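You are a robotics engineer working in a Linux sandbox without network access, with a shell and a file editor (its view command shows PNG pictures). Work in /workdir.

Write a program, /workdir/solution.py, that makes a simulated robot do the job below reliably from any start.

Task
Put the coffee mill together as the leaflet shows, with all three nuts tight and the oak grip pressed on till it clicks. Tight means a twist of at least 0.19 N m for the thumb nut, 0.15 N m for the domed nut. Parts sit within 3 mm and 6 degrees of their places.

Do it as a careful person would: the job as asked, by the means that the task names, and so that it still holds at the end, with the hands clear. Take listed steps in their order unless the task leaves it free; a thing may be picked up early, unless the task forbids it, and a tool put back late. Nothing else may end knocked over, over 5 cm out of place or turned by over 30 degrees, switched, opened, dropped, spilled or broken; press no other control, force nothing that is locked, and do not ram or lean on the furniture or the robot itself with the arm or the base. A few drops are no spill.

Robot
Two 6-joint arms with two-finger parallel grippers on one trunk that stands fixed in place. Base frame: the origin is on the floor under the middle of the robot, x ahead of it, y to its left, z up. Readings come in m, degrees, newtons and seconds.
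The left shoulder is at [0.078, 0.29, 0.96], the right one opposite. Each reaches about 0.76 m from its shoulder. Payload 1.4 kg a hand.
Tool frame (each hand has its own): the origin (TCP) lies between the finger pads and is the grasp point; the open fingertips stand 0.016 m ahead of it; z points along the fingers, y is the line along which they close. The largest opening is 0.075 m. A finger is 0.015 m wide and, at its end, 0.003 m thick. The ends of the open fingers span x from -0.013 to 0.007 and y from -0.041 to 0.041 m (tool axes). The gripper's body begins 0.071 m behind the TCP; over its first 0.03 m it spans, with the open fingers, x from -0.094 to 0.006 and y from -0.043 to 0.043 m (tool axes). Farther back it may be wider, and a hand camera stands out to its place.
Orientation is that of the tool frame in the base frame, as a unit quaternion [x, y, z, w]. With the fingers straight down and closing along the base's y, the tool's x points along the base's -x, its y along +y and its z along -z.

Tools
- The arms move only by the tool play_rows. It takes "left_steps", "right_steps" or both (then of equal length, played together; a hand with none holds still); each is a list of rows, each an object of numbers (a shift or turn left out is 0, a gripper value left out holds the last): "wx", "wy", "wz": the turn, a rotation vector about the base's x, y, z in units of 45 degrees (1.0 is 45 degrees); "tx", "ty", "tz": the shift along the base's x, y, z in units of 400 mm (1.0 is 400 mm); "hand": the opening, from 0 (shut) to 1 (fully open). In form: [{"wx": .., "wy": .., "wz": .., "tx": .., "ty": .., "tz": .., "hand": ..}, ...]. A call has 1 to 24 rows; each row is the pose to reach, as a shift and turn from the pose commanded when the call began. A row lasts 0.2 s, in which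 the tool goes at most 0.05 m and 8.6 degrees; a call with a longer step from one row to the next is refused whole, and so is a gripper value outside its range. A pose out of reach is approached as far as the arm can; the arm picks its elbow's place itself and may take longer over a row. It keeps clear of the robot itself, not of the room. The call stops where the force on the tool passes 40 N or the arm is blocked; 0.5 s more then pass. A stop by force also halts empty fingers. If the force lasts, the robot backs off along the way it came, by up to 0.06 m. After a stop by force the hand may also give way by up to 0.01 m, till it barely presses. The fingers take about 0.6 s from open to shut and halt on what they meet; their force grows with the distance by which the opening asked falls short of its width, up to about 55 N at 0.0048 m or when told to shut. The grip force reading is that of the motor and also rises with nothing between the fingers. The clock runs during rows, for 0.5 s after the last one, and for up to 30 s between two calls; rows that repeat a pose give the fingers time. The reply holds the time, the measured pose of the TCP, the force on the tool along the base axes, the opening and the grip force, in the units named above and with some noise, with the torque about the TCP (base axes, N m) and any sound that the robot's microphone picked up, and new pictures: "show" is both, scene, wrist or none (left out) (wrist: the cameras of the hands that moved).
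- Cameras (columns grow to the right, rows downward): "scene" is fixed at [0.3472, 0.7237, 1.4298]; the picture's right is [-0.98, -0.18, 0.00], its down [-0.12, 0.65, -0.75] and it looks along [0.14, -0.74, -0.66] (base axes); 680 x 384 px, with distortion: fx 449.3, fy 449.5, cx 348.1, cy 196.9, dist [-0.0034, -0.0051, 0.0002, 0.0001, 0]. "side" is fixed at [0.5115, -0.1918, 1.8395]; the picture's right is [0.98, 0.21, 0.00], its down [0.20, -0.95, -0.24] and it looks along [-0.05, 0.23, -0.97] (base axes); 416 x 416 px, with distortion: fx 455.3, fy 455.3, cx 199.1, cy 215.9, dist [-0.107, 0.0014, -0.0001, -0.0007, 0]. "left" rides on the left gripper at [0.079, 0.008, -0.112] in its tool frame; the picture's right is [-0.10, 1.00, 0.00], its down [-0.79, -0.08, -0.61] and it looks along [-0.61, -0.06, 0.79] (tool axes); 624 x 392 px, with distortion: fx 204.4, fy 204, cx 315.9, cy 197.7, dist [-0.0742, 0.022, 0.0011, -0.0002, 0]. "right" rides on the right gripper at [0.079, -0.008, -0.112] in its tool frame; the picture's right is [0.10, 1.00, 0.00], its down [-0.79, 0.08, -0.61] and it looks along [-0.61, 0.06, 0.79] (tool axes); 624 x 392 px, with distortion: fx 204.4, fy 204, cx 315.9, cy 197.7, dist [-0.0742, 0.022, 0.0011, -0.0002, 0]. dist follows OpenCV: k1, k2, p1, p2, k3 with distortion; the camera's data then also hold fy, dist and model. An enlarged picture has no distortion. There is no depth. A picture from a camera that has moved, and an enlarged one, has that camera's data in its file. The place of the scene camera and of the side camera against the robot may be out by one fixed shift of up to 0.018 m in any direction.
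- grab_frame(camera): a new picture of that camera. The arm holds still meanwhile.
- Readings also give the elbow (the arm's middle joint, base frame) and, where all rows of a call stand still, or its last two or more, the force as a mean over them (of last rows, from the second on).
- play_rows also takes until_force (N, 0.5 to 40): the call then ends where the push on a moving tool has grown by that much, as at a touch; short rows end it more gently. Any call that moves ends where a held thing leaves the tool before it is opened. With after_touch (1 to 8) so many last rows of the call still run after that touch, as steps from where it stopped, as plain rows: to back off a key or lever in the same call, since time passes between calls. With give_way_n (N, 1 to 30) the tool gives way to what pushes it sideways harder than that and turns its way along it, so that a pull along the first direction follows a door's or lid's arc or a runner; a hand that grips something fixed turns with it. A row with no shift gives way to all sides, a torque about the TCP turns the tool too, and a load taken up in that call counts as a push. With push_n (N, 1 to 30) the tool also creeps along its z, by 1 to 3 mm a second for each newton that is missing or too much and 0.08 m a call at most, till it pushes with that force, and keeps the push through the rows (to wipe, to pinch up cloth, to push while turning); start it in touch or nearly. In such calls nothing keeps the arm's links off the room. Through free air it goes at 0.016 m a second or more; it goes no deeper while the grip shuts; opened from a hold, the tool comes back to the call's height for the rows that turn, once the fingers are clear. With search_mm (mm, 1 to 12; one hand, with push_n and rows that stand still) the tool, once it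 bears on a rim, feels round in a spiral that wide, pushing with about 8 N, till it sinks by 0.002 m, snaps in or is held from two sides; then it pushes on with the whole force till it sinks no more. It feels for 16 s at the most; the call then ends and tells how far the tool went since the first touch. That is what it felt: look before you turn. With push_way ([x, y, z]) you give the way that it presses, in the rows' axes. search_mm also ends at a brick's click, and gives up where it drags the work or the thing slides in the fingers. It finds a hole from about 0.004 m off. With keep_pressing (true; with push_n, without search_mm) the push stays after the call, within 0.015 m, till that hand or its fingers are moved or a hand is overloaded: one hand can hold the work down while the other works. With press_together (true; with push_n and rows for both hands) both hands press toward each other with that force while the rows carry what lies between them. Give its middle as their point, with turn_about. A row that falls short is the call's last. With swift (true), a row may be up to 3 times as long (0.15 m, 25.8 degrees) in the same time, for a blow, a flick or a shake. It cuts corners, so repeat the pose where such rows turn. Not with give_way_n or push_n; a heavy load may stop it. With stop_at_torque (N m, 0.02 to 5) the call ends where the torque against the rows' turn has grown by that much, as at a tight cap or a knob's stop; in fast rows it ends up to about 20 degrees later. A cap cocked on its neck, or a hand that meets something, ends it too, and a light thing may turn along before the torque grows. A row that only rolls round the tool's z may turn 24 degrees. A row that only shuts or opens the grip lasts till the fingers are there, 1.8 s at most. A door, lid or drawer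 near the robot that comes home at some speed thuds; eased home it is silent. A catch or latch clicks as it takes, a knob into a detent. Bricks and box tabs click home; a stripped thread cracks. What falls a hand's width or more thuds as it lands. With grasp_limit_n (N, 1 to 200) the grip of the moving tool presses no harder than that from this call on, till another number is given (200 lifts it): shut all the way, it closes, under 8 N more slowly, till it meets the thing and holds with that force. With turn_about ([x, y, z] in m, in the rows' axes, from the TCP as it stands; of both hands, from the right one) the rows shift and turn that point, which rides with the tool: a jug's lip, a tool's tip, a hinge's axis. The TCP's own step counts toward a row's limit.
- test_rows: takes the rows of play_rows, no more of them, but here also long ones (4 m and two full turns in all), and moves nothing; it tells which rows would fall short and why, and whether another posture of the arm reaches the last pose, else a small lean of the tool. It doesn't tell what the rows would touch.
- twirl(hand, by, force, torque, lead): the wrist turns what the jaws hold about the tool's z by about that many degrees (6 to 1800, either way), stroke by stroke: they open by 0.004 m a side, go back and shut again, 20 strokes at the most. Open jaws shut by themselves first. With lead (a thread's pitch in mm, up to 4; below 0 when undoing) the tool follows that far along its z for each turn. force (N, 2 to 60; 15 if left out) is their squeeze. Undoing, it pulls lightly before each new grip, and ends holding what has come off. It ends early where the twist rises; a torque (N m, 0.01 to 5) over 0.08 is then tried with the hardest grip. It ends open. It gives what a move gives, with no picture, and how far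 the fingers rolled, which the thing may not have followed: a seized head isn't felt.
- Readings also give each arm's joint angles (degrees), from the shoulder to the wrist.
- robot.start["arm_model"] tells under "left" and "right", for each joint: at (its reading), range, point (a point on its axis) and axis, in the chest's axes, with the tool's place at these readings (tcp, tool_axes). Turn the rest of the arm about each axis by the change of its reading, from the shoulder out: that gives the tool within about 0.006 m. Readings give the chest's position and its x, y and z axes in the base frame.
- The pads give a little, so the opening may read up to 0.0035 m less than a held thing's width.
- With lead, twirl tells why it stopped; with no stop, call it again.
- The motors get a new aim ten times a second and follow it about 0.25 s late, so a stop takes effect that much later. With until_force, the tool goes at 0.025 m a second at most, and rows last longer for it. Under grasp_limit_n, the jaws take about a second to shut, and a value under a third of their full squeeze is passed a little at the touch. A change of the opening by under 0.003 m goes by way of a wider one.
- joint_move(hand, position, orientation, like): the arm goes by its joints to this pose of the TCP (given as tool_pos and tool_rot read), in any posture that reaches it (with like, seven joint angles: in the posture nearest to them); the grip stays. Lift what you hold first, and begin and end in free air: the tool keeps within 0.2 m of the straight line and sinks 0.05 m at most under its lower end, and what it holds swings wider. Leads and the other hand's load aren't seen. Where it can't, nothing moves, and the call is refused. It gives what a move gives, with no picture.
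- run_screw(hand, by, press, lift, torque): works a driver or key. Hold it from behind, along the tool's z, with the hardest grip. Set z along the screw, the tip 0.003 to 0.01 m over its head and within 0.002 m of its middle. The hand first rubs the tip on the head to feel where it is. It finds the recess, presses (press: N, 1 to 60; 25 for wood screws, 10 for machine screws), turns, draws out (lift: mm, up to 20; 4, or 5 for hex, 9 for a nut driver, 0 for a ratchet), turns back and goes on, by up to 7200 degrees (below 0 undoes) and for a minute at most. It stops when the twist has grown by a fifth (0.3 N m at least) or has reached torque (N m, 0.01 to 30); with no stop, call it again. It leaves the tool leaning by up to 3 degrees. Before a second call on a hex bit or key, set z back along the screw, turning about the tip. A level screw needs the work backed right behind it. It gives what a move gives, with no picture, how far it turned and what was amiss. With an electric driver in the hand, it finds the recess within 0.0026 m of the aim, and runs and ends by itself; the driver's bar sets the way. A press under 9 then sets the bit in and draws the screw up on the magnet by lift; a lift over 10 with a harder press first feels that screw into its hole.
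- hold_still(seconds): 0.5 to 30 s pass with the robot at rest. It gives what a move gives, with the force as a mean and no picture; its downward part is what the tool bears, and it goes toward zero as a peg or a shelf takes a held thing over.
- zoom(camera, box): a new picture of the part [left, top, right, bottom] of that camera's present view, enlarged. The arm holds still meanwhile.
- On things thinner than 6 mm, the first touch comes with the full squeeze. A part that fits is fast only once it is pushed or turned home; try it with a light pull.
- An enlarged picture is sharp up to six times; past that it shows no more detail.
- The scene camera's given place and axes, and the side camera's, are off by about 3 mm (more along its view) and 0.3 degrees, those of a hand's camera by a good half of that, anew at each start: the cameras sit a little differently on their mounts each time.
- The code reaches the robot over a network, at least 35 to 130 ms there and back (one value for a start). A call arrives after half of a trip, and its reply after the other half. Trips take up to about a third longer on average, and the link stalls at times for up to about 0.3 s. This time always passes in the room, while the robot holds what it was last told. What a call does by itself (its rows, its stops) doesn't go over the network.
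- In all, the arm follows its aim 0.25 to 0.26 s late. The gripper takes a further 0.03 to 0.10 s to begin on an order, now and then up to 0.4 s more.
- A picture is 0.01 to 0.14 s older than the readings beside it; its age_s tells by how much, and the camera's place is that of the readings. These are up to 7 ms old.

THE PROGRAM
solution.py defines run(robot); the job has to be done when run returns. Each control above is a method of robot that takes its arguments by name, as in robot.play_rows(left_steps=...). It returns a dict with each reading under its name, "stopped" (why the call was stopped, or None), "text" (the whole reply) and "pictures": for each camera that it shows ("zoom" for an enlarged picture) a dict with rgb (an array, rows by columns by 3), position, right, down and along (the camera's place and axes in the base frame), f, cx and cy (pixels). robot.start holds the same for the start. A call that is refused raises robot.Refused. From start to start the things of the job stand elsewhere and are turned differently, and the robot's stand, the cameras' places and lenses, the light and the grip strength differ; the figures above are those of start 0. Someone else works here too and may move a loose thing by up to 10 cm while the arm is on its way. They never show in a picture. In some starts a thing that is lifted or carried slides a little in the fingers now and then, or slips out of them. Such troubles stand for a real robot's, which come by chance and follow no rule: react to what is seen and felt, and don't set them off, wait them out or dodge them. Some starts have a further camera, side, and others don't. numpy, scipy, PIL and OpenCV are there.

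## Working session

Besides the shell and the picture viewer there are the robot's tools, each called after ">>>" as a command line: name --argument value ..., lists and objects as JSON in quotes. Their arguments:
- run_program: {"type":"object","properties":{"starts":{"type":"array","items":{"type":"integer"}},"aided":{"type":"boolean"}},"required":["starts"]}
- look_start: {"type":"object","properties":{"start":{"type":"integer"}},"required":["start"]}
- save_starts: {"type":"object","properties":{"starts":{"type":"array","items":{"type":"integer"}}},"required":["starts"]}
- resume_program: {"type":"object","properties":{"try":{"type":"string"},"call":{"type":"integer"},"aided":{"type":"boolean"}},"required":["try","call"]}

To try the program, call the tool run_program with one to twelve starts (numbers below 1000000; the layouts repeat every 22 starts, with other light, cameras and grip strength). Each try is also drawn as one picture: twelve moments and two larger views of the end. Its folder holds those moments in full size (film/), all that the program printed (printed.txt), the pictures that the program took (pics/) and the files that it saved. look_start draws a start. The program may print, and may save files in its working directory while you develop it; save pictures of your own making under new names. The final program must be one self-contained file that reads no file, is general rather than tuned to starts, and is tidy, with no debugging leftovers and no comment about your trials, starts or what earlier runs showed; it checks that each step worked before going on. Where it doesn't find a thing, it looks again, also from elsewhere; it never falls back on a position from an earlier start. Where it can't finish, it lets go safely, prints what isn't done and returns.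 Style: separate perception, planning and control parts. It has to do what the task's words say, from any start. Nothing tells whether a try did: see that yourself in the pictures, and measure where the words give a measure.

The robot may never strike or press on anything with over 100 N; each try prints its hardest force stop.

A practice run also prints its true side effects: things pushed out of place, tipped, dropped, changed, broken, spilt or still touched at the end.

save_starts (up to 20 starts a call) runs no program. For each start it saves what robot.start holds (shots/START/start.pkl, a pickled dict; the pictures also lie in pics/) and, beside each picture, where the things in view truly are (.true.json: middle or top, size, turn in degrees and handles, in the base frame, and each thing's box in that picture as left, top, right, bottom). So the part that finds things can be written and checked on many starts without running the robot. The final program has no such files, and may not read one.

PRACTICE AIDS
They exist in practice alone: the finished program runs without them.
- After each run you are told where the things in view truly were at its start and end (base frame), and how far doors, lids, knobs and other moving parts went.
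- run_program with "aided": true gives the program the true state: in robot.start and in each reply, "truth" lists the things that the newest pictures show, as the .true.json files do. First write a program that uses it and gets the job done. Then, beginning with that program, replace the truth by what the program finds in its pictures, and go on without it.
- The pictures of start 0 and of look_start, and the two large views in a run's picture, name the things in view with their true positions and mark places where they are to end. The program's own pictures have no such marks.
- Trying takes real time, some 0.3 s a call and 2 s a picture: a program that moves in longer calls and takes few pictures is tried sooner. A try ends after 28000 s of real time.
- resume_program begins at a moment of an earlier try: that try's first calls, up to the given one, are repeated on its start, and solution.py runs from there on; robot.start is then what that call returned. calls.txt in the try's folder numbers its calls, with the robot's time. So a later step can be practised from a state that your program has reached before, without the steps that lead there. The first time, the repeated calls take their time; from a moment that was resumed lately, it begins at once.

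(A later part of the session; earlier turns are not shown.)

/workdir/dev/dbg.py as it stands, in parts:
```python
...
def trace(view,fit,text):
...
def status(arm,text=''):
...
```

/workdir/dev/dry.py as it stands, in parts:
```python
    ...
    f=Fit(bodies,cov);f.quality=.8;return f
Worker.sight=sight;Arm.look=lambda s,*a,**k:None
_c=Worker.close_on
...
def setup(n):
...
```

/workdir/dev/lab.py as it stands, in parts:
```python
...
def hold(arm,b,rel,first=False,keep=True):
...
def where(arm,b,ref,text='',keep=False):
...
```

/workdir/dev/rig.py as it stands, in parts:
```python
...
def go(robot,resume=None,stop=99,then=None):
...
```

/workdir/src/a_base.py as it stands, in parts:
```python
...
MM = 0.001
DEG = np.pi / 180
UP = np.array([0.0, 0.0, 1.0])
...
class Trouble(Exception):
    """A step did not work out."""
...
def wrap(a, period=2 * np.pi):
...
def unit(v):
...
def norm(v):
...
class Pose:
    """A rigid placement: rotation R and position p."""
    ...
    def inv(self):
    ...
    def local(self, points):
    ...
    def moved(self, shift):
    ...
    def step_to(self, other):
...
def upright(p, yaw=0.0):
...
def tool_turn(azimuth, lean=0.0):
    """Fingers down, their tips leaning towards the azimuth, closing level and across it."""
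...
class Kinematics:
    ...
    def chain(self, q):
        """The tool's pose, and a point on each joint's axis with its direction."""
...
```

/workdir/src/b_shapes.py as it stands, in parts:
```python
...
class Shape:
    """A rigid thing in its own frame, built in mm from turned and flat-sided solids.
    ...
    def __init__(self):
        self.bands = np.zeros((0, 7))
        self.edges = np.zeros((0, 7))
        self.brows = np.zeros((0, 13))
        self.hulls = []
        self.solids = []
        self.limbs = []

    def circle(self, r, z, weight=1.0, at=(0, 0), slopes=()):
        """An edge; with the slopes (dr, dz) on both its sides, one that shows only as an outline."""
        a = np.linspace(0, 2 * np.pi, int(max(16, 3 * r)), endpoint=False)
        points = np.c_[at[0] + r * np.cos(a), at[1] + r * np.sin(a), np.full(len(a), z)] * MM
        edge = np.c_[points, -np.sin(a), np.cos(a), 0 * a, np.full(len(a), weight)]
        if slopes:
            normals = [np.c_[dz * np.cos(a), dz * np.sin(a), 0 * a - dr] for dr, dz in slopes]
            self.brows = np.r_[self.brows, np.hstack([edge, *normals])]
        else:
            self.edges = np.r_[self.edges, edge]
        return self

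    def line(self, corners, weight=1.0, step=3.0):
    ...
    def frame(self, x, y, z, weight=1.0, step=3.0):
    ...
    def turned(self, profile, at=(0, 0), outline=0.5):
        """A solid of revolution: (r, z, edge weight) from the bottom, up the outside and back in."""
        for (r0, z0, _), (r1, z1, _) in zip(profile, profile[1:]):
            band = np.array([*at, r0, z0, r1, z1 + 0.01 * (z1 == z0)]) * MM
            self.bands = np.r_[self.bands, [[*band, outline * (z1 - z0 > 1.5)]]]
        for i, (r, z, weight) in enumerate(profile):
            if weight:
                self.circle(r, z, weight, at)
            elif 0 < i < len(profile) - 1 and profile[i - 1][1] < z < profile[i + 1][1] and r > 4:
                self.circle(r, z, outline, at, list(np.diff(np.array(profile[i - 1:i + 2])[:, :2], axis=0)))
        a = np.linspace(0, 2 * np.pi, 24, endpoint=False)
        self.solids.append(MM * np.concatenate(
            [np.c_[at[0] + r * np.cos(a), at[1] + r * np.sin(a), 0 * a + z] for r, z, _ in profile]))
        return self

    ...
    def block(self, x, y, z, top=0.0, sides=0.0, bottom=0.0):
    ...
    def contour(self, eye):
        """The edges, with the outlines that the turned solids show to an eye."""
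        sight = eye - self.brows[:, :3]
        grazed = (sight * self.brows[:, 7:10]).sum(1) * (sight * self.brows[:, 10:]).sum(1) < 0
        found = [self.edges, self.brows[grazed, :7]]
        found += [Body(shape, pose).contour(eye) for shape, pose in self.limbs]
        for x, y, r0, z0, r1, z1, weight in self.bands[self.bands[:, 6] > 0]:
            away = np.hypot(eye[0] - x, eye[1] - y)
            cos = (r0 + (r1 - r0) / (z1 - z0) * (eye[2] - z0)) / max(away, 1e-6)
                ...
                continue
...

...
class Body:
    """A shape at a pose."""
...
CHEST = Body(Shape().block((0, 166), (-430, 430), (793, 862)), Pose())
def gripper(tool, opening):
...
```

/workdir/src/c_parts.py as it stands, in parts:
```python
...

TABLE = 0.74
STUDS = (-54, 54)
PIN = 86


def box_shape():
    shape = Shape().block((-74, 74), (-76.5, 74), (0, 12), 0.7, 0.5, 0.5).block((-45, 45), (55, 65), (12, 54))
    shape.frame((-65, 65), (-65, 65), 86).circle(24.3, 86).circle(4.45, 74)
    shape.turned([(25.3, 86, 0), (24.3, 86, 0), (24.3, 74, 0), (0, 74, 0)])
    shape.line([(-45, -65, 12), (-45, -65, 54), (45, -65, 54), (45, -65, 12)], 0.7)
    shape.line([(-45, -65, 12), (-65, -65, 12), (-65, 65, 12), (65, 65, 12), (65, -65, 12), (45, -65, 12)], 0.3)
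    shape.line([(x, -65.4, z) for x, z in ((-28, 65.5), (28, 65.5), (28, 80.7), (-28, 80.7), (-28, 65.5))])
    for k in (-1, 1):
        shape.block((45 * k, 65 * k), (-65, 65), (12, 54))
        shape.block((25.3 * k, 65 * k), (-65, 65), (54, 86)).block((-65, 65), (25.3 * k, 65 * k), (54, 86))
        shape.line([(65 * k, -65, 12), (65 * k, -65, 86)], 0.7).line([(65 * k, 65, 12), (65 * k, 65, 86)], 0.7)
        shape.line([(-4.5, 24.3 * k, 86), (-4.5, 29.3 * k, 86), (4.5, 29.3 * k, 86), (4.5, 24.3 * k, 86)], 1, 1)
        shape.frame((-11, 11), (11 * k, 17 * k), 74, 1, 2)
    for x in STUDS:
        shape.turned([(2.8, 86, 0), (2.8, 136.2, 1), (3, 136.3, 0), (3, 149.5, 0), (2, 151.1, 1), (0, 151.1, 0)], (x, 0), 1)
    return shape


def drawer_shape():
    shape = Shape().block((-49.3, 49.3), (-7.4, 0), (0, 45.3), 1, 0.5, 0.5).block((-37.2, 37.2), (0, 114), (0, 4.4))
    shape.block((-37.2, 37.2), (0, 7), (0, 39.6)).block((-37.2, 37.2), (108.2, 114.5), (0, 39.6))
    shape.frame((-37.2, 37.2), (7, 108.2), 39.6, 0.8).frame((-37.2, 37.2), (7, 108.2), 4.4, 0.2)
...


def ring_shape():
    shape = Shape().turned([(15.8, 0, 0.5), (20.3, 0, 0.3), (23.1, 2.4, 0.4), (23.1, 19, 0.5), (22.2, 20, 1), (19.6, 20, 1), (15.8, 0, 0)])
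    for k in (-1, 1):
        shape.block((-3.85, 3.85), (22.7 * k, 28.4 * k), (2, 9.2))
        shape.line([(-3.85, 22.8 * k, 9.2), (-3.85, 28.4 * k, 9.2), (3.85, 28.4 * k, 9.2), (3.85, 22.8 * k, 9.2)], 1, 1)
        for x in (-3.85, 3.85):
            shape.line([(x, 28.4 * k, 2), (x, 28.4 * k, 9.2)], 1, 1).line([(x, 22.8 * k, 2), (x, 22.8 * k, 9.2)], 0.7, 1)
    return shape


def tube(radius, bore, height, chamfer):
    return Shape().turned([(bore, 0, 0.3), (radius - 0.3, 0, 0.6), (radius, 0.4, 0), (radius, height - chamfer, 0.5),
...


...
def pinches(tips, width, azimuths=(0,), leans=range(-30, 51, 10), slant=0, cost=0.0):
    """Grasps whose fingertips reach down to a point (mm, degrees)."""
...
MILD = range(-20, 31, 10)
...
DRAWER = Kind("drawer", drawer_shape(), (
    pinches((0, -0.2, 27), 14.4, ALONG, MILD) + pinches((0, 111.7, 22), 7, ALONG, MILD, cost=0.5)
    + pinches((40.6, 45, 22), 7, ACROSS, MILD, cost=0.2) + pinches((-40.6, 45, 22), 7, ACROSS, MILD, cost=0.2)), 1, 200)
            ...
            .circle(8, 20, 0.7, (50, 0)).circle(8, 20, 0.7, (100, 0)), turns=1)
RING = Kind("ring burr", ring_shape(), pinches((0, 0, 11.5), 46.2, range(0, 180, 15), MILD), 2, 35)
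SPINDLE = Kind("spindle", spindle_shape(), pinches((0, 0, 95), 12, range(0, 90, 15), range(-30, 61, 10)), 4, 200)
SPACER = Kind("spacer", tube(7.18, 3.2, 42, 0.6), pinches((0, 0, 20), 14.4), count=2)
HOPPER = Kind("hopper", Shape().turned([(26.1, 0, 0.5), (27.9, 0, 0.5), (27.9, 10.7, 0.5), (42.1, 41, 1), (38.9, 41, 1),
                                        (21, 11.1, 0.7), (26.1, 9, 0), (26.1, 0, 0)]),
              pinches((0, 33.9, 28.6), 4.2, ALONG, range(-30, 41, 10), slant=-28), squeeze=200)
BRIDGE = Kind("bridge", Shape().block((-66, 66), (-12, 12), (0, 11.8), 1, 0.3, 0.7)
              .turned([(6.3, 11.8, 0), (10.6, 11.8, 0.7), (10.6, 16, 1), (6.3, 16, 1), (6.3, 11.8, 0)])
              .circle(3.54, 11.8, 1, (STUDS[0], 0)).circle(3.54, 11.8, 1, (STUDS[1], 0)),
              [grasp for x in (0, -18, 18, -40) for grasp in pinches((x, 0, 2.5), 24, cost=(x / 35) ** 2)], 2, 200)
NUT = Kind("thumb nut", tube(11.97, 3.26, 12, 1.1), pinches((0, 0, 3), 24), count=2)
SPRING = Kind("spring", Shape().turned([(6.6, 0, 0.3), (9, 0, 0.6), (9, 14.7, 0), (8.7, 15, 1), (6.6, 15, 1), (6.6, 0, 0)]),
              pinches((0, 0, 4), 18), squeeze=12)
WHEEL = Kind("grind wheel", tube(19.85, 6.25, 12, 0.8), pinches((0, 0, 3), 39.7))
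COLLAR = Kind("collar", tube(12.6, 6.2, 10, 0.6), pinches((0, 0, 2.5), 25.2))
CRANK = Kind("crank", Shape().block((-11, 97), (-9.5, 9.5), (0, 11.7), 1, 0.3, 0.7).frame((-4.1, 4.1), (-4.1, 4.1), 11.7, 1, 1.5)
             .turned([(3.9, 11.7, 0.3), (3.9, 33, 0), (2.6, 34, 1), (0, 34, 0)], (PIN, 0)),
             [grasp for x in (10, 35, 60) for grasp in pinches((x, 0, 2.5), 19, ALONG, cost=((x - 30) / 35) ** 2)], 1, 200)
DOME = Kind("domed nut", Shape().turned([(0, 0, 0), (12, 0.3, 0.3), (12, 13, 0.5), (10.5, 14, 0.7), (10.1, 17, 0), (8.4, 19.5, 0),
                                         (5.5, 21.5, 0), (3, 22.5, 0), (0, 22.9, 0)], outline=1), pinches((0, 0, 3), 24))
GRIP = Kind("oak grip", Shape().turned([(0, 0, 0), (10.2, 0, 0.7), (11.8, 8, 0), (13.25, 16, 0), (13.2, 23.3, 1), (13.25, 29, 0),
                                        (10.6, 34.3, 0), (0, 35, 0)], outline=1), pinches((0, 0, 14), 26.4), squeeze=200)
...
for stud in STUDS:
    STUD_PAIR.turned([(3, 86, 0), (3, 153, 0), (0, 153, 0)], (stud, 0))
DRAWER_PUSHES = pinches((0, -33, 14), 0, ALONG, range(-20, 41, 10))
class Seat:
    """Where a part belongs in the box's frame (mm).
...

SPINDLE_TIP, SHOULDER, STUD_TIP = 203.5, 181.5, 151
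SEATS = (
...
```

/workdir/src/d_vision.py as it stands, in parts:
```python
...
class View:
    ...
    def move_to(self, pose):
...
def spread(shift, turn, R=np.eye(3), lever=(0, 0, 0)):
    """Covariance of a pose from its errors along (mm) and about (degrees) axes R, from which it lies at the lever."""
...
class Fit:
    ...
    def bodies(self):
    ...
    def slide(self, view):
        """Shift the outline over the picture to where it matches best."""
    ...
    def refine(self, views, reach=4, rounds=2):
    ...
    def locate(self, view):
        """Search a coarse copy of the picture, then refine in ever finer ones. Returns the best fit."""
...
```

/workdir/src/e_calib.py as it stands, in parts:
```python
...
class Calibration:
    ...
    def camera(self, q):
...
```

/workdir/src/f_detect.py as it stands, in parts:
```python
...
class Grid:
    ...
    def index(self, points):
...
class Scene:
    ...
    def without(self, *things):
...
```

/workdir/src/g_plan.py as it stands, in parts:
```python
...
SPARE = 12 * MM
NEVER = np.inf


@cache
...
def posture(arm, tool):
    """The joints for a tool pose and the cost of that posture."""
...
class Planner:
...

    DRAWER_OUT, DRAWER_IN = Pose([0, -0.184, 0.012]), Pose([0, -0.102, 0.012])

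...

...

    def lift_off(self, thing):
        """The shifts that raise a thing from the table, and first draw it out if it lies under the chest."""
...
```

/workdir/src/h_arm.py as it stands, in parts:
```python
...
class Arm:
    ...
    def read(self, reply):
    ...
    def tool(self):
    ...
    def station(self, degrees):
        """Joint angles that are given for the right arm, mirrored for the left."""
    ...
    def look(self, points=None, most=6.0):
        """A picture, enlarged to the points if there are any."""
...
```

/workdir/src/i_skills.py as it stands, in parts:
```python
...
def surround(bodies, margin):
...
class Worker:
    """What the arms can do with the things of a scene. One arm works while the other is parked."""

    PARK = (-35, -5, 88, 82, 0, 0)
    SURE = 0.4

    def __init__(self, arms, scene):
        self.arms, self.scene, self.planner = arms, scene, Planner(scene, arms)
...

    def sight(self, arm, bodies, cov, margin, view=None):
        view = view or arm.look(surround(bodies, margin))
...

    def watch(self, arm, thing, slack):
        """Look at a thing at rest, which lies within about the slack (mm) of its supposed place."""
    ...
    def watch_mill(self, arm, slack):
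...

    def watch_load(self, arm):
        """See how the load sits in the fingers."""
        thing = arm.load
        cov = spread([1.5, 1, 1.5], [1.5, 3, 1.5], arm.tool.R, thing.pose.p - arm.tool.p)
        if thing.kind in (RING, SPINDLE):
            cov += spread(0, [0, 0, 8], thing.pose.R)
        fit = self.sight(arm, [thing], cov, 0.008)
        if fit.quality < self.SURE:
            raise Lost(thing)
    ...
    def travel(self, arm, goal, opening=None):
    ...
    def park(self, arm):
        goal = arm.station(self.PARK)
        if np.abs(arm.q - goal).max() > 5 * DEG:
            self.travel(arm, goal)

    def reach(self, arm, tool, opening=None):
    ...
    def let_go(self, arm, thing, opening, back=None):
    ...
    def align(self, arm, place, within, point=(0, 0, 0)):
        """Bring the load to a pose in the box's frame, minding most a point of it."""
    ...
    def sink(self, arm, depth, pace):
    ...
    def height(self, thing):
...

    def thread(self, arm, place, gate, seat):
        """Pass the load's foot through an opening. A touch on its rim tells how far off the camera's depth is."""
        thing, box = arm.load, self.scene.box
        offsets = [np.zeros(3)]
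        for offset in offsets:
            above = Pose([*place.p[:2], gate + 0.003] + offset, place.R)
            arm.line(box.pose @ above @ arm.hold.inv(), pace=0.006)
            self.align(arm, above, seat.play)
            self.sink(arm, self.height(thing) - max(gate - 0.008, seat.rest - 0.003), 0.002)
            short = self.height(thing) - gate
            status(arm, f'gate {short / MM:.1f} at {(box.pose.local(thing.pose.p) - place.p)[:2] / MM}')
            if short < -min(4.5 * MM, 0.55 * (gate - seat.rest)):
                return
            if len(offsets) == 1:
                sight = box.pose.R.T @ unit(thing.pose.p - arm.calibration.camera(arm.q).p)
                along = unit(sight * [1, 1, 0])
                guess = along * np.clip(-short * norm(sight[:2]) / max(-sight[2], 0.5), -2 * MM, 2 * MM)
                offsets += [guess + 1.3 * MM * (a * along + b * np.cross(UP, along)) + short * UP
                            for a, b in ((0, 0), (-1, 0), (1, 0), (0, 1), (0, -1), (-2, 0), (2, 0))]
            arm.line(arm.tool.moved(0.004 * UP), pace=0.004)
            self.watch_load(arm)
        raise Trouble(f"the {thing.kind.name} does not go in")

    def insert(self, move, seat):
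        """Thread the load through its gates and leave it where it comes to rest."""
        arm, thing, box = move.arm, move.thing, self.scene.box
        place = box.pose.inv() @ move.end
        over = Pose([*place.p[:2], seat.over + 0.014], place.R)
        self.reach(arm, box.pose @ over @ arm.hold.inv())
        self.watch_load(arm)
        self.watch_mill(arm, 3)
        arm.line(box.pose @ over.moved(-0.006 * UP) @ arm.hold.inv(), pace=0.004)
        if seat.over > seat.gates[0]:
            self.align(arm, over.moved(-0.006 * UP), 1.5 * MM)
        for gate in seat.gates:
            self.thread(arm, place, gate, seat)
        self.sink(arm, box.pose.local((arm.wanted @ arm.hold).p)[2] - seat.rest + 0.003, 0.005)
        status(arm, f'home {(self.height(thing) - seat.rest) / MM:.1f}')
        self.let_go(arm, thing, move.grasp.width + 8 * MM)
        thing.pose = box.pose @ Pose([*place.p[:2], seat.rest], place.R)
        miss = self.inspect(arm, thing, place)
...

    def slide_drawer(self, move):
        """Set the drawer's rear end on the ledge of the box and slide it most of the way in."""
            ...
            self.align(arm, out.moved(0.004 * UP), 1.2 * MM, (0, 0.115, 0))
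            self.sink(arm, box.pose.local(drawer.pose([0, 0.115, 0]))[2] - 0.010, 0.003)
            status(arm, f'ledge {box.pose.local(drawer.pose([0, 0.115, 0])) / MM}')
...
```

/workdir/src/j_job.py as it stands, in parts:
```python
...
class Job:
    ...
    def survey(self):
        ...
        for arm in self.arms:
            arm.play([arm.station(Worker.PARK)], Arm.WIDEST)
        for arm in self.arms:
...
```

View /workdir/dev/v.png

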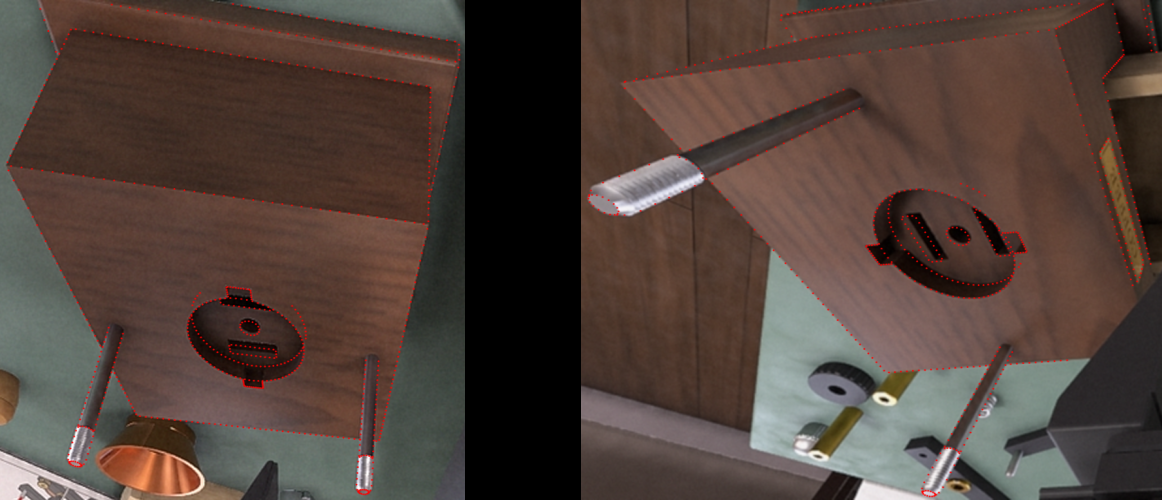

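```bash
cd /workdir; python - <<'E'
import re
def sub(f,a,b,n=1):
    s=open(f).read();assert s.count(a)>=1,(f,a);open(f,'w').write(s.replace(a,b) if n==0 else s.replace(a,b,n))
f='src/b_shapes.py'
sub(f,'''        self.brows = np.zeros((0, 13))''','''        self.brows = np.zeros((0, 14))''')
sub(f,'''    def circle(self, r, z, weight=1.0, at=(0, 0), slopes=()):
        """An edge; with the slopes (dr, dz) on both its sides, one that shows only as an outline."""''','''    def circle(self, r, z, weight=1.0, at=(0, 0), slopes=(), outline=0.0):
        """An edge; with the slopes (dr, dz) on both its sides, it has another weight where it is an outline."""''')
sub(f,'''        if slopes:
            normals = [np.c_[dz * np.cos(a), dz * np.sin(a), 0 * a - dr] for dr, dz in slopes]
            self.brows = np.r_[self.brows, np.hstack([edge, *normals])]''','''        if outline > weight:
            normals = [np.c_[dz * np.cos(a), dz * np.sin(a), 0 * a - dr] for dr, dz in slopes]
            self.brows = np.r_[self.brows, np.c_[edge, np.hstack(normals), 0 * a + outline]]''')
sub(f,'''            if weight:
                self.circle(r, z, weight, at)
            elif 0 < i < len(profile) - 1 and profile[i - 1][1] < z < profile[i + 1][1] and r > 4:
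                self.circle(r, z, outline, at, list(np.diff(np.array(profile[i - 1:i + 2])[:, :2], axis=0)))''','''            if 0 < i < len(profile) - 1 and profile[i - 1][1] < z <= profile[i + 1][1] and r > 4:
                self.circle(r, z, weight, at, np.diff(np.array(profile[i - 1:i + 2])[:, :2], axis=0), outline)
            elif weight:
                self.circle(r, z, weight, at)''')
sub(f,'''        grazed = (sight * self.brows[:, 7:10]).sum(1) * (sight * self.brows[:, 10:]).sum(1) < 0
        found = [self.edges, self.brows[grazed, :7]]''','''        grazed = (sight * self.brows[:, 7:10]).sum(1) * (sight * self.brows[:, 10:13]).sum(1) < 0
        brows = np.c_[self.brows[:, :6], np.where(grazed, self.brows[:, 13], self.brows[:, 6])]
        found = [self.edges, brows[brows[:, 6] > 0]]''')
f='src/c_parts.py'
s=open(f).read()
a=s.index('TABLE = 0.74');b=s.index('def drawer_shape')
s=s[:a]+'''TABLE = 0.74
LEDGE, LINTEL, POCKET, LID, STUD_TIP = 12.8, 54.7, 78.4, 86.9, 152.2
STUDS = (-54, 54)
PIN = 86


def box_shape():
    shape = Shape().block((-73.8, 73.8), (-77, 73.8), (0, LEDGE), 0.7, 0.5, 0.4).block((-45, 45), (55, 65), (LEDGE, LINTEL))
    shape.frame((-65, 65), (-65, 65), LID).circle(24.35, LID).circle(4.15, POCKET)
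    shape.turned([(34.5, LID, 0), (24.35, LID, 0), (24.35, POCKET, 0), (0, POCKET, 0)])
    shape.line([(-45, -65, LEDGE), (-45, -65, LINTEL), (45, -65, LINTEL), (45, -65, LEDGE)], 0.7)
    shape.line([(x, y, LEDGE) for x, y in ((-45, -65), (-65, -65), (-65, 65), (65, 65), (65, -65), (45, -65))], 0.3)
    shape.line([(x, -65.4, z) for x, z in ((-28, 66.4), (28, 66.4), (28, 81.5), (-28, 81.5), (-28, 66.4))])
    for k in (-1, 1):
        shape.block((45 * k, 65 * k), (-65, 65), (LEDGE, LINTEL))
        shape.block((25.3 * k, 65 * k), (-65, 65), (LINTEL, LID)).block((-65, 65), (25.3 * k, 65 * k), (LINTEL, LID))
        for y in (-65, 65):
            shape.line([(65 * k, y, LEDGE), (65 * k, y, LID)], 0.7)
        shape.line([(x, y * k, LID) for x, y in ((-4.5, 24.3), (-4.5, 29.4), (4.5, 29.4), (4.5, 24.3))], 1, 1)
        shape.frame((-10.7, 10.7), (11.6 * k, 17.2 * k), POCKET, 1, 2)
    for x in STUDS:
        shape.turned([(2.8, LID, 0), (2.8, 137.4, 1), (3, 137.5, 0), (3, 150.5, 0), (2, STUD_TIP, 1), (0, STUD_TIP, 0)], (x, 0), 1)
    return shape


'''+s[b:]
a=s.index('def ring_shape');b=s.index('def tube')
s=s[:a]+'''def ring_shape():
    shape = Shape().turned([(15.8, 0, 0.7), (20.3, 0, 0.2), (23.1, 2.4, 0.3), (23.1, 19.2, 1), (22.2, 20, 0.3), (19.8, 20, 1), (15.8, 0, 0)])
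    for k in (-1, 1):
        shape.block((-3.85, 3.85), (22.7 * k, 28.7 * k), (2, 8.8))
        shape.line([(-3.85, 22.8 * k, 8.8), (-3.85, 28.7 * k, 8.8), (3.85, 28.7 * k, 8.8), (3.85, 22.8 * k, 8.8)], 1, 1)
        for x in (-3.85, 3.85):
            shape.line([(x, 28.7 * k, 2), (x, 28.7 * k, 8.8)], 0.7, 1).line([(x, 22.8 * k, 2), (x, 22.8 * k, 8.8)], 0.5, 1)
    return shape


'''+s[b:]
s=s.replace('''pinches((0, 0, 11.5), 46.2, range(0, 180, 15), MILD), 2, 35)''','''[grasp for azimuth in range(0, 180, 15) for grasp in pinches(
    (0, 0, 12), 46.2, [azimuth], MILD, cost=0.5 * np.cos(azimuth * DEG) ** 8)], 2, 35)''')
s=s.replace('[(3, 86, 0), (3, 153, 0), (0, 153, 0)]','[(3, LID, 0), (3, STUD_TIP, 0), (0, STUD_TIP, 0)]')
a=s.index('SPINDLE_TIP, SHOULDER')
s=s[:a]+'''SHOULDER, SQUARE, SPINDLE_TIP = 185.6, 194.8, 207.7
SEATS = (
    Seat(DRAWER, (0, -65, 13.3)),
    Seat(RING, (0, 0, POCKET), [LID], play=0.7),
    Seat(SPINDLE, (0, 0, 64.8), [POCKET], over=98.4),
    *(Seat(SPACER, (x, 0, LID), [STUD_TIP]) for x in STUDS),
    Seat(HOPPER, (0, 0, LID), [98.4], over=SPINDLE_TIP, play=1.0),
    Seat(BRIDGE, (0, 0, 128.9), [SHOULDER, STUD_TIP], over=SPINDLE_TIP),
    *(Seat(NUT, (x, 0, 140.9), [STUD_TIP], rest=147) for x in STUDS),
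    Seat(SPRING, (0, 0, 144.9), [SHOULDER], over=SPINDLE_TIP),
    Seat(WHEEL, (0, 0, 160.9), [SHOULDER], over=SPINDLE_TIP),
    Seat(COLLAR, (0, 0, 172.9), [SHOULDER], over=SPINDLE_TIP),
    Seat(CRANK, (0, 0, SHOULDER), [SPINDLE_TIP, SQUARE]),
    Seat(DOME, (0, 0, 197.5), [SPINDLE_TIP], rest=202.5),
    Seat(GRIP, (PIN, 0, 197.5), [219.6], rest=203.5),
)
'''
open(f,'w').write(s)
f='src/g_plan.py'
sub(f,'Pose([0, -0.184, 0.012]), Pose([0, -0.102, 0.012])','Pose([0, -0.184, LEDGE * MM]), Pose([0, -0.102, LEDGE * MM])')
sub(f,'''    def lift_off(self, thing):''','''    def lookout(self, arm):
        """Joints from which an idle arm's camera sees the mill from the side."""
        mill = self.scene.box.pose.p
        places = [arm.calibration.tool(arm.station([azimuth, *PARK[1:]])).p for azimuth in range(PARK[0], 51, 5)]
        place = min(places, key=lambda place: abs(norm((place - mill)[:2]) - 0.4))
        facing = np.arctan2(*(mill - place)[1::-1])
        postures = [posture(arm, Pose(place, tool_turn(facing + a * DEG))) + (a,) for a in range(-40, 41, 10)]
        return min(postures, key=lambda p: p[1] + abs(p[2]) / 40)[0]

    def lift_off(self, thing):''')
sub(f,'NEVER = np.inf\n','NEVER = np.inf\nPARK = (-35, -5, 88, 82, 0, 0)\n')
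f='src/i_skills.py'
sub(f,'    PARK = (-35, -5, 88, 82, 0, 0)\n','')
sub(f,'''        goal = arm.station(self.PARK)
        if np.abs(arm.q - goal).max() > 5 * DEG:
            self.travel(arm, goal)''','''        goal = arm.station(PARK)
        if norm(arm.tool.p - arm.calibration.tool(goal).p) > 0.03:
            self.travel(arm, goal)''')
s=open(f).read()
a=s.index('    def sight(');b=s.index('    def watch(')
s=s[:a]+'''    def idle(self, arm):
        return self.arms[1 - self.arms.index(arm)]

    def screens(self, arm, bodies):
        """What may hide some bodies from an arm's camera."""
        other = self.idle(arm)
        return [CHEST, *self.scene.without(*bodies), *gripper(other.tool, other.opening)]

    def sight(self, arm, bodies, cov, margin, view=None):
        view = view or arm.look(surround(bodies, margin))
        fit = Fit(bodies, cov, self.screens(arm, bodies)).locate(view)
        trace(view, fit, bodies[0].kind.name)
        return fit

    def side_view(self, arm, thing):
        """A picture of a thing at the mill from the idle arm, put in place by the mill; or None."""
        other, box = self.idle(arm), self.scene.box
        goal = self.planner.lookout(other)
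        if np.abs(other.q - goal).max() > 8 * DEG:
            self.travel(other, goal)
        lid = box.pose([(x, y, LID * MM) for x in (-0.07, 0.07) for y in (-0.07, 0.07)])
        view = other.look(np.r_[surround([thing], 0.012), lid])
        fit = self.sight(other, [part for part in self.scene.mill if part is not thing], spread(4, 0.3), 0, view)
        view.move_to(box.pose @ fit.pose.inv() @ view.pose)
        return view if fit.quality > self.SURE else None

    def sight_twice(self, arm, thing, cov):
        """Fit a thing at the mill to the pictures of both arms: one alone tells its depth poorly."""
        near = arm.look(surround([thing], 0.008))
        fit = self.sight(arm, [thing], cov, 0, near)
        side = self.side_view(arm, thing)
        if side is None or fit.quality < self.SURE:
            return fit
        ray = unit(fit.pose(thing.shape.centre) - near.pose.p)
        doubt = spread(0.5, 1.5) + block_diag(np.outer(ray, ray) * (3 * MM) ** 2, np.zeros((3, 3)))
        both = Fit([Body(thing.shape, fit.pose)], doubt, fit.others + near.riders).slide(side).refine([near, side], 3, 3)
        trace(side, both, 'both')
        return both if both.quality > self.SURE else fit

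'''+s[b:]
s=s.replace('''    def watch_load(self, arm):
        """See how the load sits in the fingers."""''','''    def watch_load(self, arm, at_mill=False):
        """See how the load sits in the fingers."""''')
s=s.replace('''        if thing.kind in (RING, SPINDLE):
            cov += spread(0, [0, 0, 8], thing.pose.R)
        fit = self.sight(arm, [thing], cov, 0.008)
''','''        fit = self.sight_twice(arm, thing, cov) if at_mill else self.sight(arm, [thing], cov, 0.008)
''')
a=s.index('    def thread(');b=s.index('    def slide_drawer(')
s=s[:a]+'''    def thread(self, arm, place, gate, seat):
        """Pass the load's foot through an opening; where it meets the rim, look again and try beside."""
        thing, box = arm.load, self.scene.box
        for attempt, offset in enumerate(self.PECKS):
            above = Pose([*place.p[:2] + offset, gate + 0.003], place.R)
            arm.line(box.pose @ above @ arm.hold.inv(), pace=0.006)
            if attempt:
                self.watch_mill(arm, 1)
                self.watch_load(arm, at_mill=True)
            self.align(arm, above, seat.play)
            self.sink(arm, self.height(thing) - max(gate - 0.008, seat.rest - 0.003), 0.002)
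            short = self.height(thing) - gate
            status(arm, f'gate {short / MM:.1f} at {(box.pose.local(thing.pose.p) - place.p)[:2] / MM}')
            if short < -min(4 * MM, 0.55 * (gate - seat.rest)):
                return
            arm.line(arm.tool.moved(0.004 * UP), pace=0.004)
        raise Trouble(f"the {thing.kind.name} does not go in")

    def insert(self, move, seat):
        """Thread the load through its gates and leave it where it comes to rest."""
        arm, thing, box = move.arm, move.thing, self.scene.box
        place = box.pose.inv() @ move.end
        over = Pose([*place.p[:2], seat.over + 0.014], place.R)
        self.reach(arm, box.pose @ over @ arm.hold.inv())
        self.watch_mill(arm, 3)
        self.watch_load(arm, at_mill=True)
        arm.line(box.pose @ over.moved(-0.006 * UP) @ arm.hold.inv(), pace=0.004)
        if seat.over > seat.gates[0]:
            self.align(arm, over.moved(-0.006 * UP), 1.5 * MM)
        for gate in seat.gates:
            self.thread(arm, place, gate, seat)
        self.sink(arm, box.pose.local((arm.wanted @ arm.hold).p)[2] - seat.rest + 0.003, 0.005)
        status(arm, f'home {(self.height(thing) - seat.rest) / MM:.1f}')
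        self.let_go(arm, thing, move.grasp.width + 8 * MM)
        thing.pose = box.pose @ Pose([*place.p[:2], seat.rest], place.R)
        miss = self.inspect(arm, thing, place)
        if norm(miss[:2]) > 3 * MM or not -4 * MM < miss[2] < seat.rest - place.p[2] + 4 * MM:
            raise Trouble(f"the {thing.kind.name} is not in its place")

    def inspect(self, arm, thing, place):
        """Measure how far a part lies from its place in the box's frame."""
        box, before = self.scene.box, self.scene.box.pose.inv() @ thing.pose
        self.watch_mill(arm, 2)
        thing.pose = box.pose @ before
        if thing.kind is DRAWER:
            thing.pose = self.sight(arm, [thing], spread([0.5, 6, 0.5], 0.5, box.pose.R), 0.008).pose
        else:
            thing.pose = self.sight_twice(arm, thing, spread([0.7, 0.7, 2], [1, 1, 3], box.pose.R)).pose
        miss = place.step_to(box.pose.inv() @ thing.pose)
        log('  SEATED', thing.kind.name, miss / np.repeat([MM, DEG], 3))
        return miss

'''+s[b:]
s=s.replace('''    SURE = 0.4
''','''    SURE = 0.4
    PECKS = np.array([(0, 0), (0, 0), (1, 0), (-0.5, 0.9), (-0.5, -0.9), (0, 0)]) * MM
''')
s=s.replace("[2] - 0.010, 0.003)","[2] - (LEDGE - 2) * MM, 0.003)")
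open(f,'w').write(s)
sub('src/j_job.py','Worker.PARK','PARK',0)
sub('dev/dry.py','Worker.sight=sight;','Worker.sight=sight;Worker.sight_twice=lambda s,arm,thing,cov:(s.planner.lookout(s.idle(arm))[0],sight(s,arm,[thing],cov,0))[1];')
E
python dev/dry.py 20 2>&1 | tail -22
```

```text
== layout 20
work place 4.18 right [0.32 0.03 0.74] 133.00 from [0.42 0.11 0.74] 133.00
CLEAR thumb nut 0.18 right [ 0.5  -0.09  0.74]
CLEAR thumb nut 0.42 right [ 0.38 -0.09  0.74]
MOVE drawer False 1.48 left [0.19 0.11 0.74] lean 20.00
MOVE drawer True 0.81 left [0.29 0.32 0.74] lean 0.00
MOVE ring burr True 1.45 left [0.29 0.42 0.74] lean 0.00
^^^^^
  File "/workdir/src/i_skills.py", line 229, in insert
    self.watch_load(arm, at_mill=True)
    ~~~~~~~~~~~~~~~^^^^^^^^^^^^^^^^^^^
  File "/workdir/src/i_skills.py", line 90, in watch_load
    fit = self.sight_twice(arm, thing, cov) if at_mill else self.sight(arm, [thing], cov, 0.008)
          ~~~~~~~~~~~~~~~~^^^^^^^^^^^^^^^^^
  File "/workdir/dev/dry.py", line 18, in <lambda>
    Worker.sight=sight;Worker.sight_twice=lambda s,arm,thing,cov:(s.planner.lookout(s.idle(arm))[0],sight(s,arm,[thing],cov,0))[1];Arm.look=lambda s,*a,**k:None
                                                                  ~~~~~~~~~~~~~~~~~~~~~~~~~~~~~~^^^
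TypeError: 'NoneType' object is not subscriptable

cpu 35 sim 127
```

```bash
cd /workdir; python - <<'E'
import re
f='src/g_plan.py';s=open(f).read()
a=s.index('        places = [arm.calibration.tool(arm.station([azimuth');b=s.index('    def lift_off')
s=s[:a]+'''        stations = [arm.station([azimuth, *PARK[1:]]) for azimuth in range(PARK[0], 51, 5)]
        q = min(stations, key=lambda q: abs(norm((arm.calibration.tool(q).p - mill)[:2]) - 0.4))
        facing = np.arctan2(*(mill - arm.calibration.tool(q).p)[1::-1])
        return np.r_[q[:5], np.clip(wrap(q[0] - facing), -100 * DEG, 100 * DEG)]

'''+s[b:]
open(f,'w').write(s)
E
python - <<'E'
import sys;sys.path[:0]=['/workdir/dev']
from dry import *
job=setup(20);a=job.arms[1];print(a.model.low/DEG,a.model.high/DEG)
for a in job.arms:
    q=job.worker.planner.lookout(a);c=a.calibration.camera(q);print(q/DEG,c.p,c.local(job.scene.box.pose([0,0,.12])))
E
python dev/dry.py 20 2>&1 | tail -14; cat > solution.py <<'E'
import sys; sys.path[:0]=['/workdir/dev','/workdir/src']
from rig import *
def run(robot):
    go(robot,('023_start20',171),stop=9)
E
```

```text
[-148.  -88.    2.  -88.  -88. -118.] [173. 118. 175.  88.  88. 118.]
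[35.   -5.   88.   82.   -0.   99.91] [0.23 0.57 1.2 ] [-0.05  0.22  0.55]
[  5.    -5.    88.    82.     0.   -69.28] [ 0.3  -0.4   1.18] [0.06 0.18 0.59]
MOVE spacer True 1.67 right [ 0.42 -0.07  0.74] lean 10.00
MOVE spacer True 1.67 right [ 0.48 -0.17  0.74] lean 10.00
MOVE hopper True 0.51 left [0.4  0.3  0.74] lean 28.00
MOVE bridge True 2.66 right [ 0.59 -0.12  0.74] lean 30.00
MOVE thumb nut True 0.07 right [ 0.38 -0.09  0.74] lean 10.00
MOVE thumb nut True 0.08 right [ 0.5  -0.09  0.74] lean 10.00
MOVE spring True 1.71 right [ 0.47 -0.04  0.74] lean 10.00
MOVE grind wheel True 0.11 right [ 0.44 -0.14  0.74] lean 10.00
MOVE collar True 1.86 left [0.58 0.13 0.74] lean 20.00
MOVE crank False 0.83 left [0.52 0.04 0.74] lean 30.00
MOVE crank True 0.28 left [0.32 0.29 0.74] lean 10.00
MOVE domed nut True 0.25 right [ 0.5  -0.21  0.74] lean 10.00
MOVE oak grip True 0.09 left [0.5  0.24 0.74] lean 10.00
cpu 41 sim 493
```

```bash
cd /workdir; python - <<'E'
import re
f='src/g_plan.py';s=open(f).read()
a=s.index('        stations = [arm.station([azimuth');b=s.index('    def lift_off')
s=s[:a]+'''        best = NEVER, None
        for azimuth in range(PARK[0], 51, 5):
            wrist = arm.model.chain(arm.station([azimuth, *PARK[1:]]))[1][4] - 0.04 * UP
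            facing = np.arctan2(*(mill - wrist)[1::-1])
            for aside in range(-30, 31, 15):
                q, cost = posture(arm, Pose(wrist, tool_turn(facing + aside * DEG, 35 * DEG)) @ Pose(arm.model.TOOL))
                cost += abs(aside) / 60 + abs(norm((wrist - mill)[:2]) - 0.48) / 0.05
                best = min(best, (cost, q), key=lambda option: option[0])
        return best[1]

'''+s[b:]
open(f,'w').write(s)
E
python - <<'E'
import sys;sys.path[:0]=['/workdir/dev']
from dry import *
job=setup(20)
for p in ((.3,0),(.45,0.05),(.3,.3),(.45,-.3),(.28,.1)):
  job.scene.box.pose=upright([*p,TABLE])
  for a in job.arms:
    q=job.worker.planner.lookout(a);c=a.calibration.camera(q);print(p,q/DEG,a.calibration.tool(q).p,c.local(job.scene.box.pose([0,0,.12])))
E
```

```text
(0.3, 0) [25.   -4.54 96.51 83.4  34.73 81.92] [0.32 0.36 1.04] [-0.19 -0.08  0.48]
(0.3, 0) [-25.    -4.54  96.51  83.4  -34.73 -81.92] [ 0.32 -0.36  1.04] [ 0.19 -0.08  0.48]
(0.45, 0.05) [35.   -4.21 96.19 84.56 34.85 83.96] [0.3  0.4  1.04] [-0.09 -0.06  0.54]
(0.45, 0.05) [-25.    -5.09  97.07  81.43 -34.45 -78.46] [ 0.32 -0.36  1.04] [ 0.1  -0.05  0.59]
(0.3, 0.3) [-45.    -4.05  96.03  85.13 -34.9  -84.96] [0.28 0.16 1.04] [ 0.09 -0.15  0.28]
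(0.3, 0.3) [ 30.    -9.04 101.5   66.86 -28.89 -51.99] [ 0.28 -0.11  1.04] [-0.02 -0.06  0.59]
(0.45, -0.3) [-40.   -12.15 105.53  54.39  14.45  21.59] [0.28 0.08 1.04] [ 0.02 -0.05  0.59]
(0.45, -0.3) [50.   -6.08 98.11 77.86 33.69 72.19] [ 0.28 -0.13  1.04] [-0.09 -0.12  0.4 ]
(0.28, 0.1) [20.   -4.54 96.51 83.4  34.73 81.91] [0.32 0.33 1.04] [-0.14 -0.11  0.38]
(0.28, 0.1) [-20.    -4.81  96.78  82.44 -34.61 -80.24] [ 0.32 -0.33  1.04] [ 0.22 -0.05  0.55]
```

```bash
cd /workdir; python - <<'E'
f='src/g_plan.py';s=open(f).read()
s=s.replace('''    def lookout(self, arm):
        """Joints from which an idle arm's camera sees the mill from the side."""
        mill = self.scene.box.pose.p
''','''    def lookout(self, arm, busy):
        """Joints from which an arm's camera sees the mill from the side, clear of the busy arm."""
        mill = self.scene.box.pose.p
        taken = np.linspace(busy.model.base, mill, 10)
''')
s=s.replace('''            for aside in range(-30, 31, 15):
                q, cost = posture(arm, Pose(wrist, tool_turn(facing + aside * DEG, 35 * DEG)) @ Pose(arm.model.TOOL))
                cost += abs(aside) / 60 + abs(norm((wrist - mill)[:2]) - 0.48) / 0.05
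                best = min(best, (cost, q), key=lambda option: option[0])''','''            apart = np.linalg.norm((taken - wrist)[:, :2], axis=1)
            for aside in range(-30, 31, 15):
                q, cost = posture(arm, Pose(wrist, tool_turn(facing + aside * DEG, 35 * DEG)) @ Pose(arm.model.TOOL))
                cost += abs(aside) / 60 + abs(apart[-1] - 0.48) / 0.05 + max(0.0, 0.33 - apart.min()) / 0.01
                best = min(best, (cost, q), key=lambda option: option[0])''')
open(f,'w').write(s)
f='src/i_skills.py';s=open(f).read()
s=s.replace("self.planner.lookout(other)","self.planner.lookout(other, arm)");open(f,'w').write(s)
f='dev/dry.py';s=open(f).read()
s=s.replace("lookout(s.idle(arm))","lookout(s.idle(arm),arm)");open(f,'w').write(s)
E
python dev/dry.py 20 2>&1 | tail -2
```

```text
MOVE oak grip True 0.09 left [0.5  0.24 0.74] lean 10.00
cpu 41 sim 493
```

>>> resume_program --try "023_start20" --call 171

```text
start 20: the program ran to its end; ended at 452 s after 228 calls; force stops 0; side effects: mill bridge is still touched; picture: runs/025_start20/film.png
truly, at the start (base frame, m): mill box middle [0.423, 0.115, 0.816], turned 133.0 degrees; grounds drawer middle [0.219, 0.134, 0.763], turned -50.0 degrees; ring burr middle [0.291, 0.419, 0.75], turned -33.0 degrees; burr spindle middle [0.65, 0.047, 0.82], turned -60.0 degrees; copper hopper middle [0.398, 0.303, 0.76], turned 36.0 degrees; iron bridge middle [0.589, -0.122, 0.748], turned 6.0 degrees; coil spring middle [0.473, -0.04, 0.748], turned 107.0 degrees; grind wheel middle [0.436, -0.14, 0.746], turned -122.0 degrees; nylon collar middle [0.579, 0.134, 0.745], turned -78.0 degrees; iron crank middle [0.529, 0.002, 0.757], turned -72.0 degrees; long brass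 spacer middle [0.416, -0.066, 0.761], turned -115.0 degrees; long brass spacer middle [0.478, -0.165, 0.761], turned -149.0 degrees; domed nut middle [0.5, -0.214, 0.751], turned 127.0 degrees; oak grip middle [0.499, 0.245, 0.758], turned 123.0 degrees; thumb nut middle [0.287, 0.056, 0.746], turned 80.0 degrees; thumb nut middle [0.342, -0.07, 0.746], turned -106.0 degrees
truly, at the end (base frame, m): mill box middle [0.28, 0.086, 0.816], turned 178.0 degrees; grounds drawer middle [0.28, 0.105, 0.777], turned 178.0 degrees; ring burr middle [0.28, 0.085, 0.828], turned -3.0 degrees; burr spindle middle [0.281, 0.084, 0.874], turned -92.0 degrees; copper hopper middle [0.28, 0.084, 0.848], turned 13.0 degrees; iron bridge middle [0.594, -0.121, 0.95], turned 6.0 degrees; coil spring middle [0.473, -0.04, 0.748], turned 107.0 degrees; grind wheel middle [0.436, -0.14, 0.746], turned -122.0 degrees; nylon collar middle [0.579, 0.134, 0.745], turned -78.0 degrees; iron crank middle [0.529, 0.002, 0.757], turned -72.0 degrees; long brass spacer middle [0.334, 0.082, 0.849], turned -106.0 degrees; long brass spacer middle [0.226, 0.086, 0.849], turned -78.0 degrees; domed nut middle [0.5, -0.214, 0.751], turned 127.0 degrees; oak grip middle [0.499, 0.245, 0.758], turned 123.0 degrees; thumb nut middle [0.313, -0.026, 0.746], turned 60.0 degrees; thumb nut middle [0.342, -0.07, 0.746], turned -106.0 degrees
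i_skills.Lost: the box is not where it was
```

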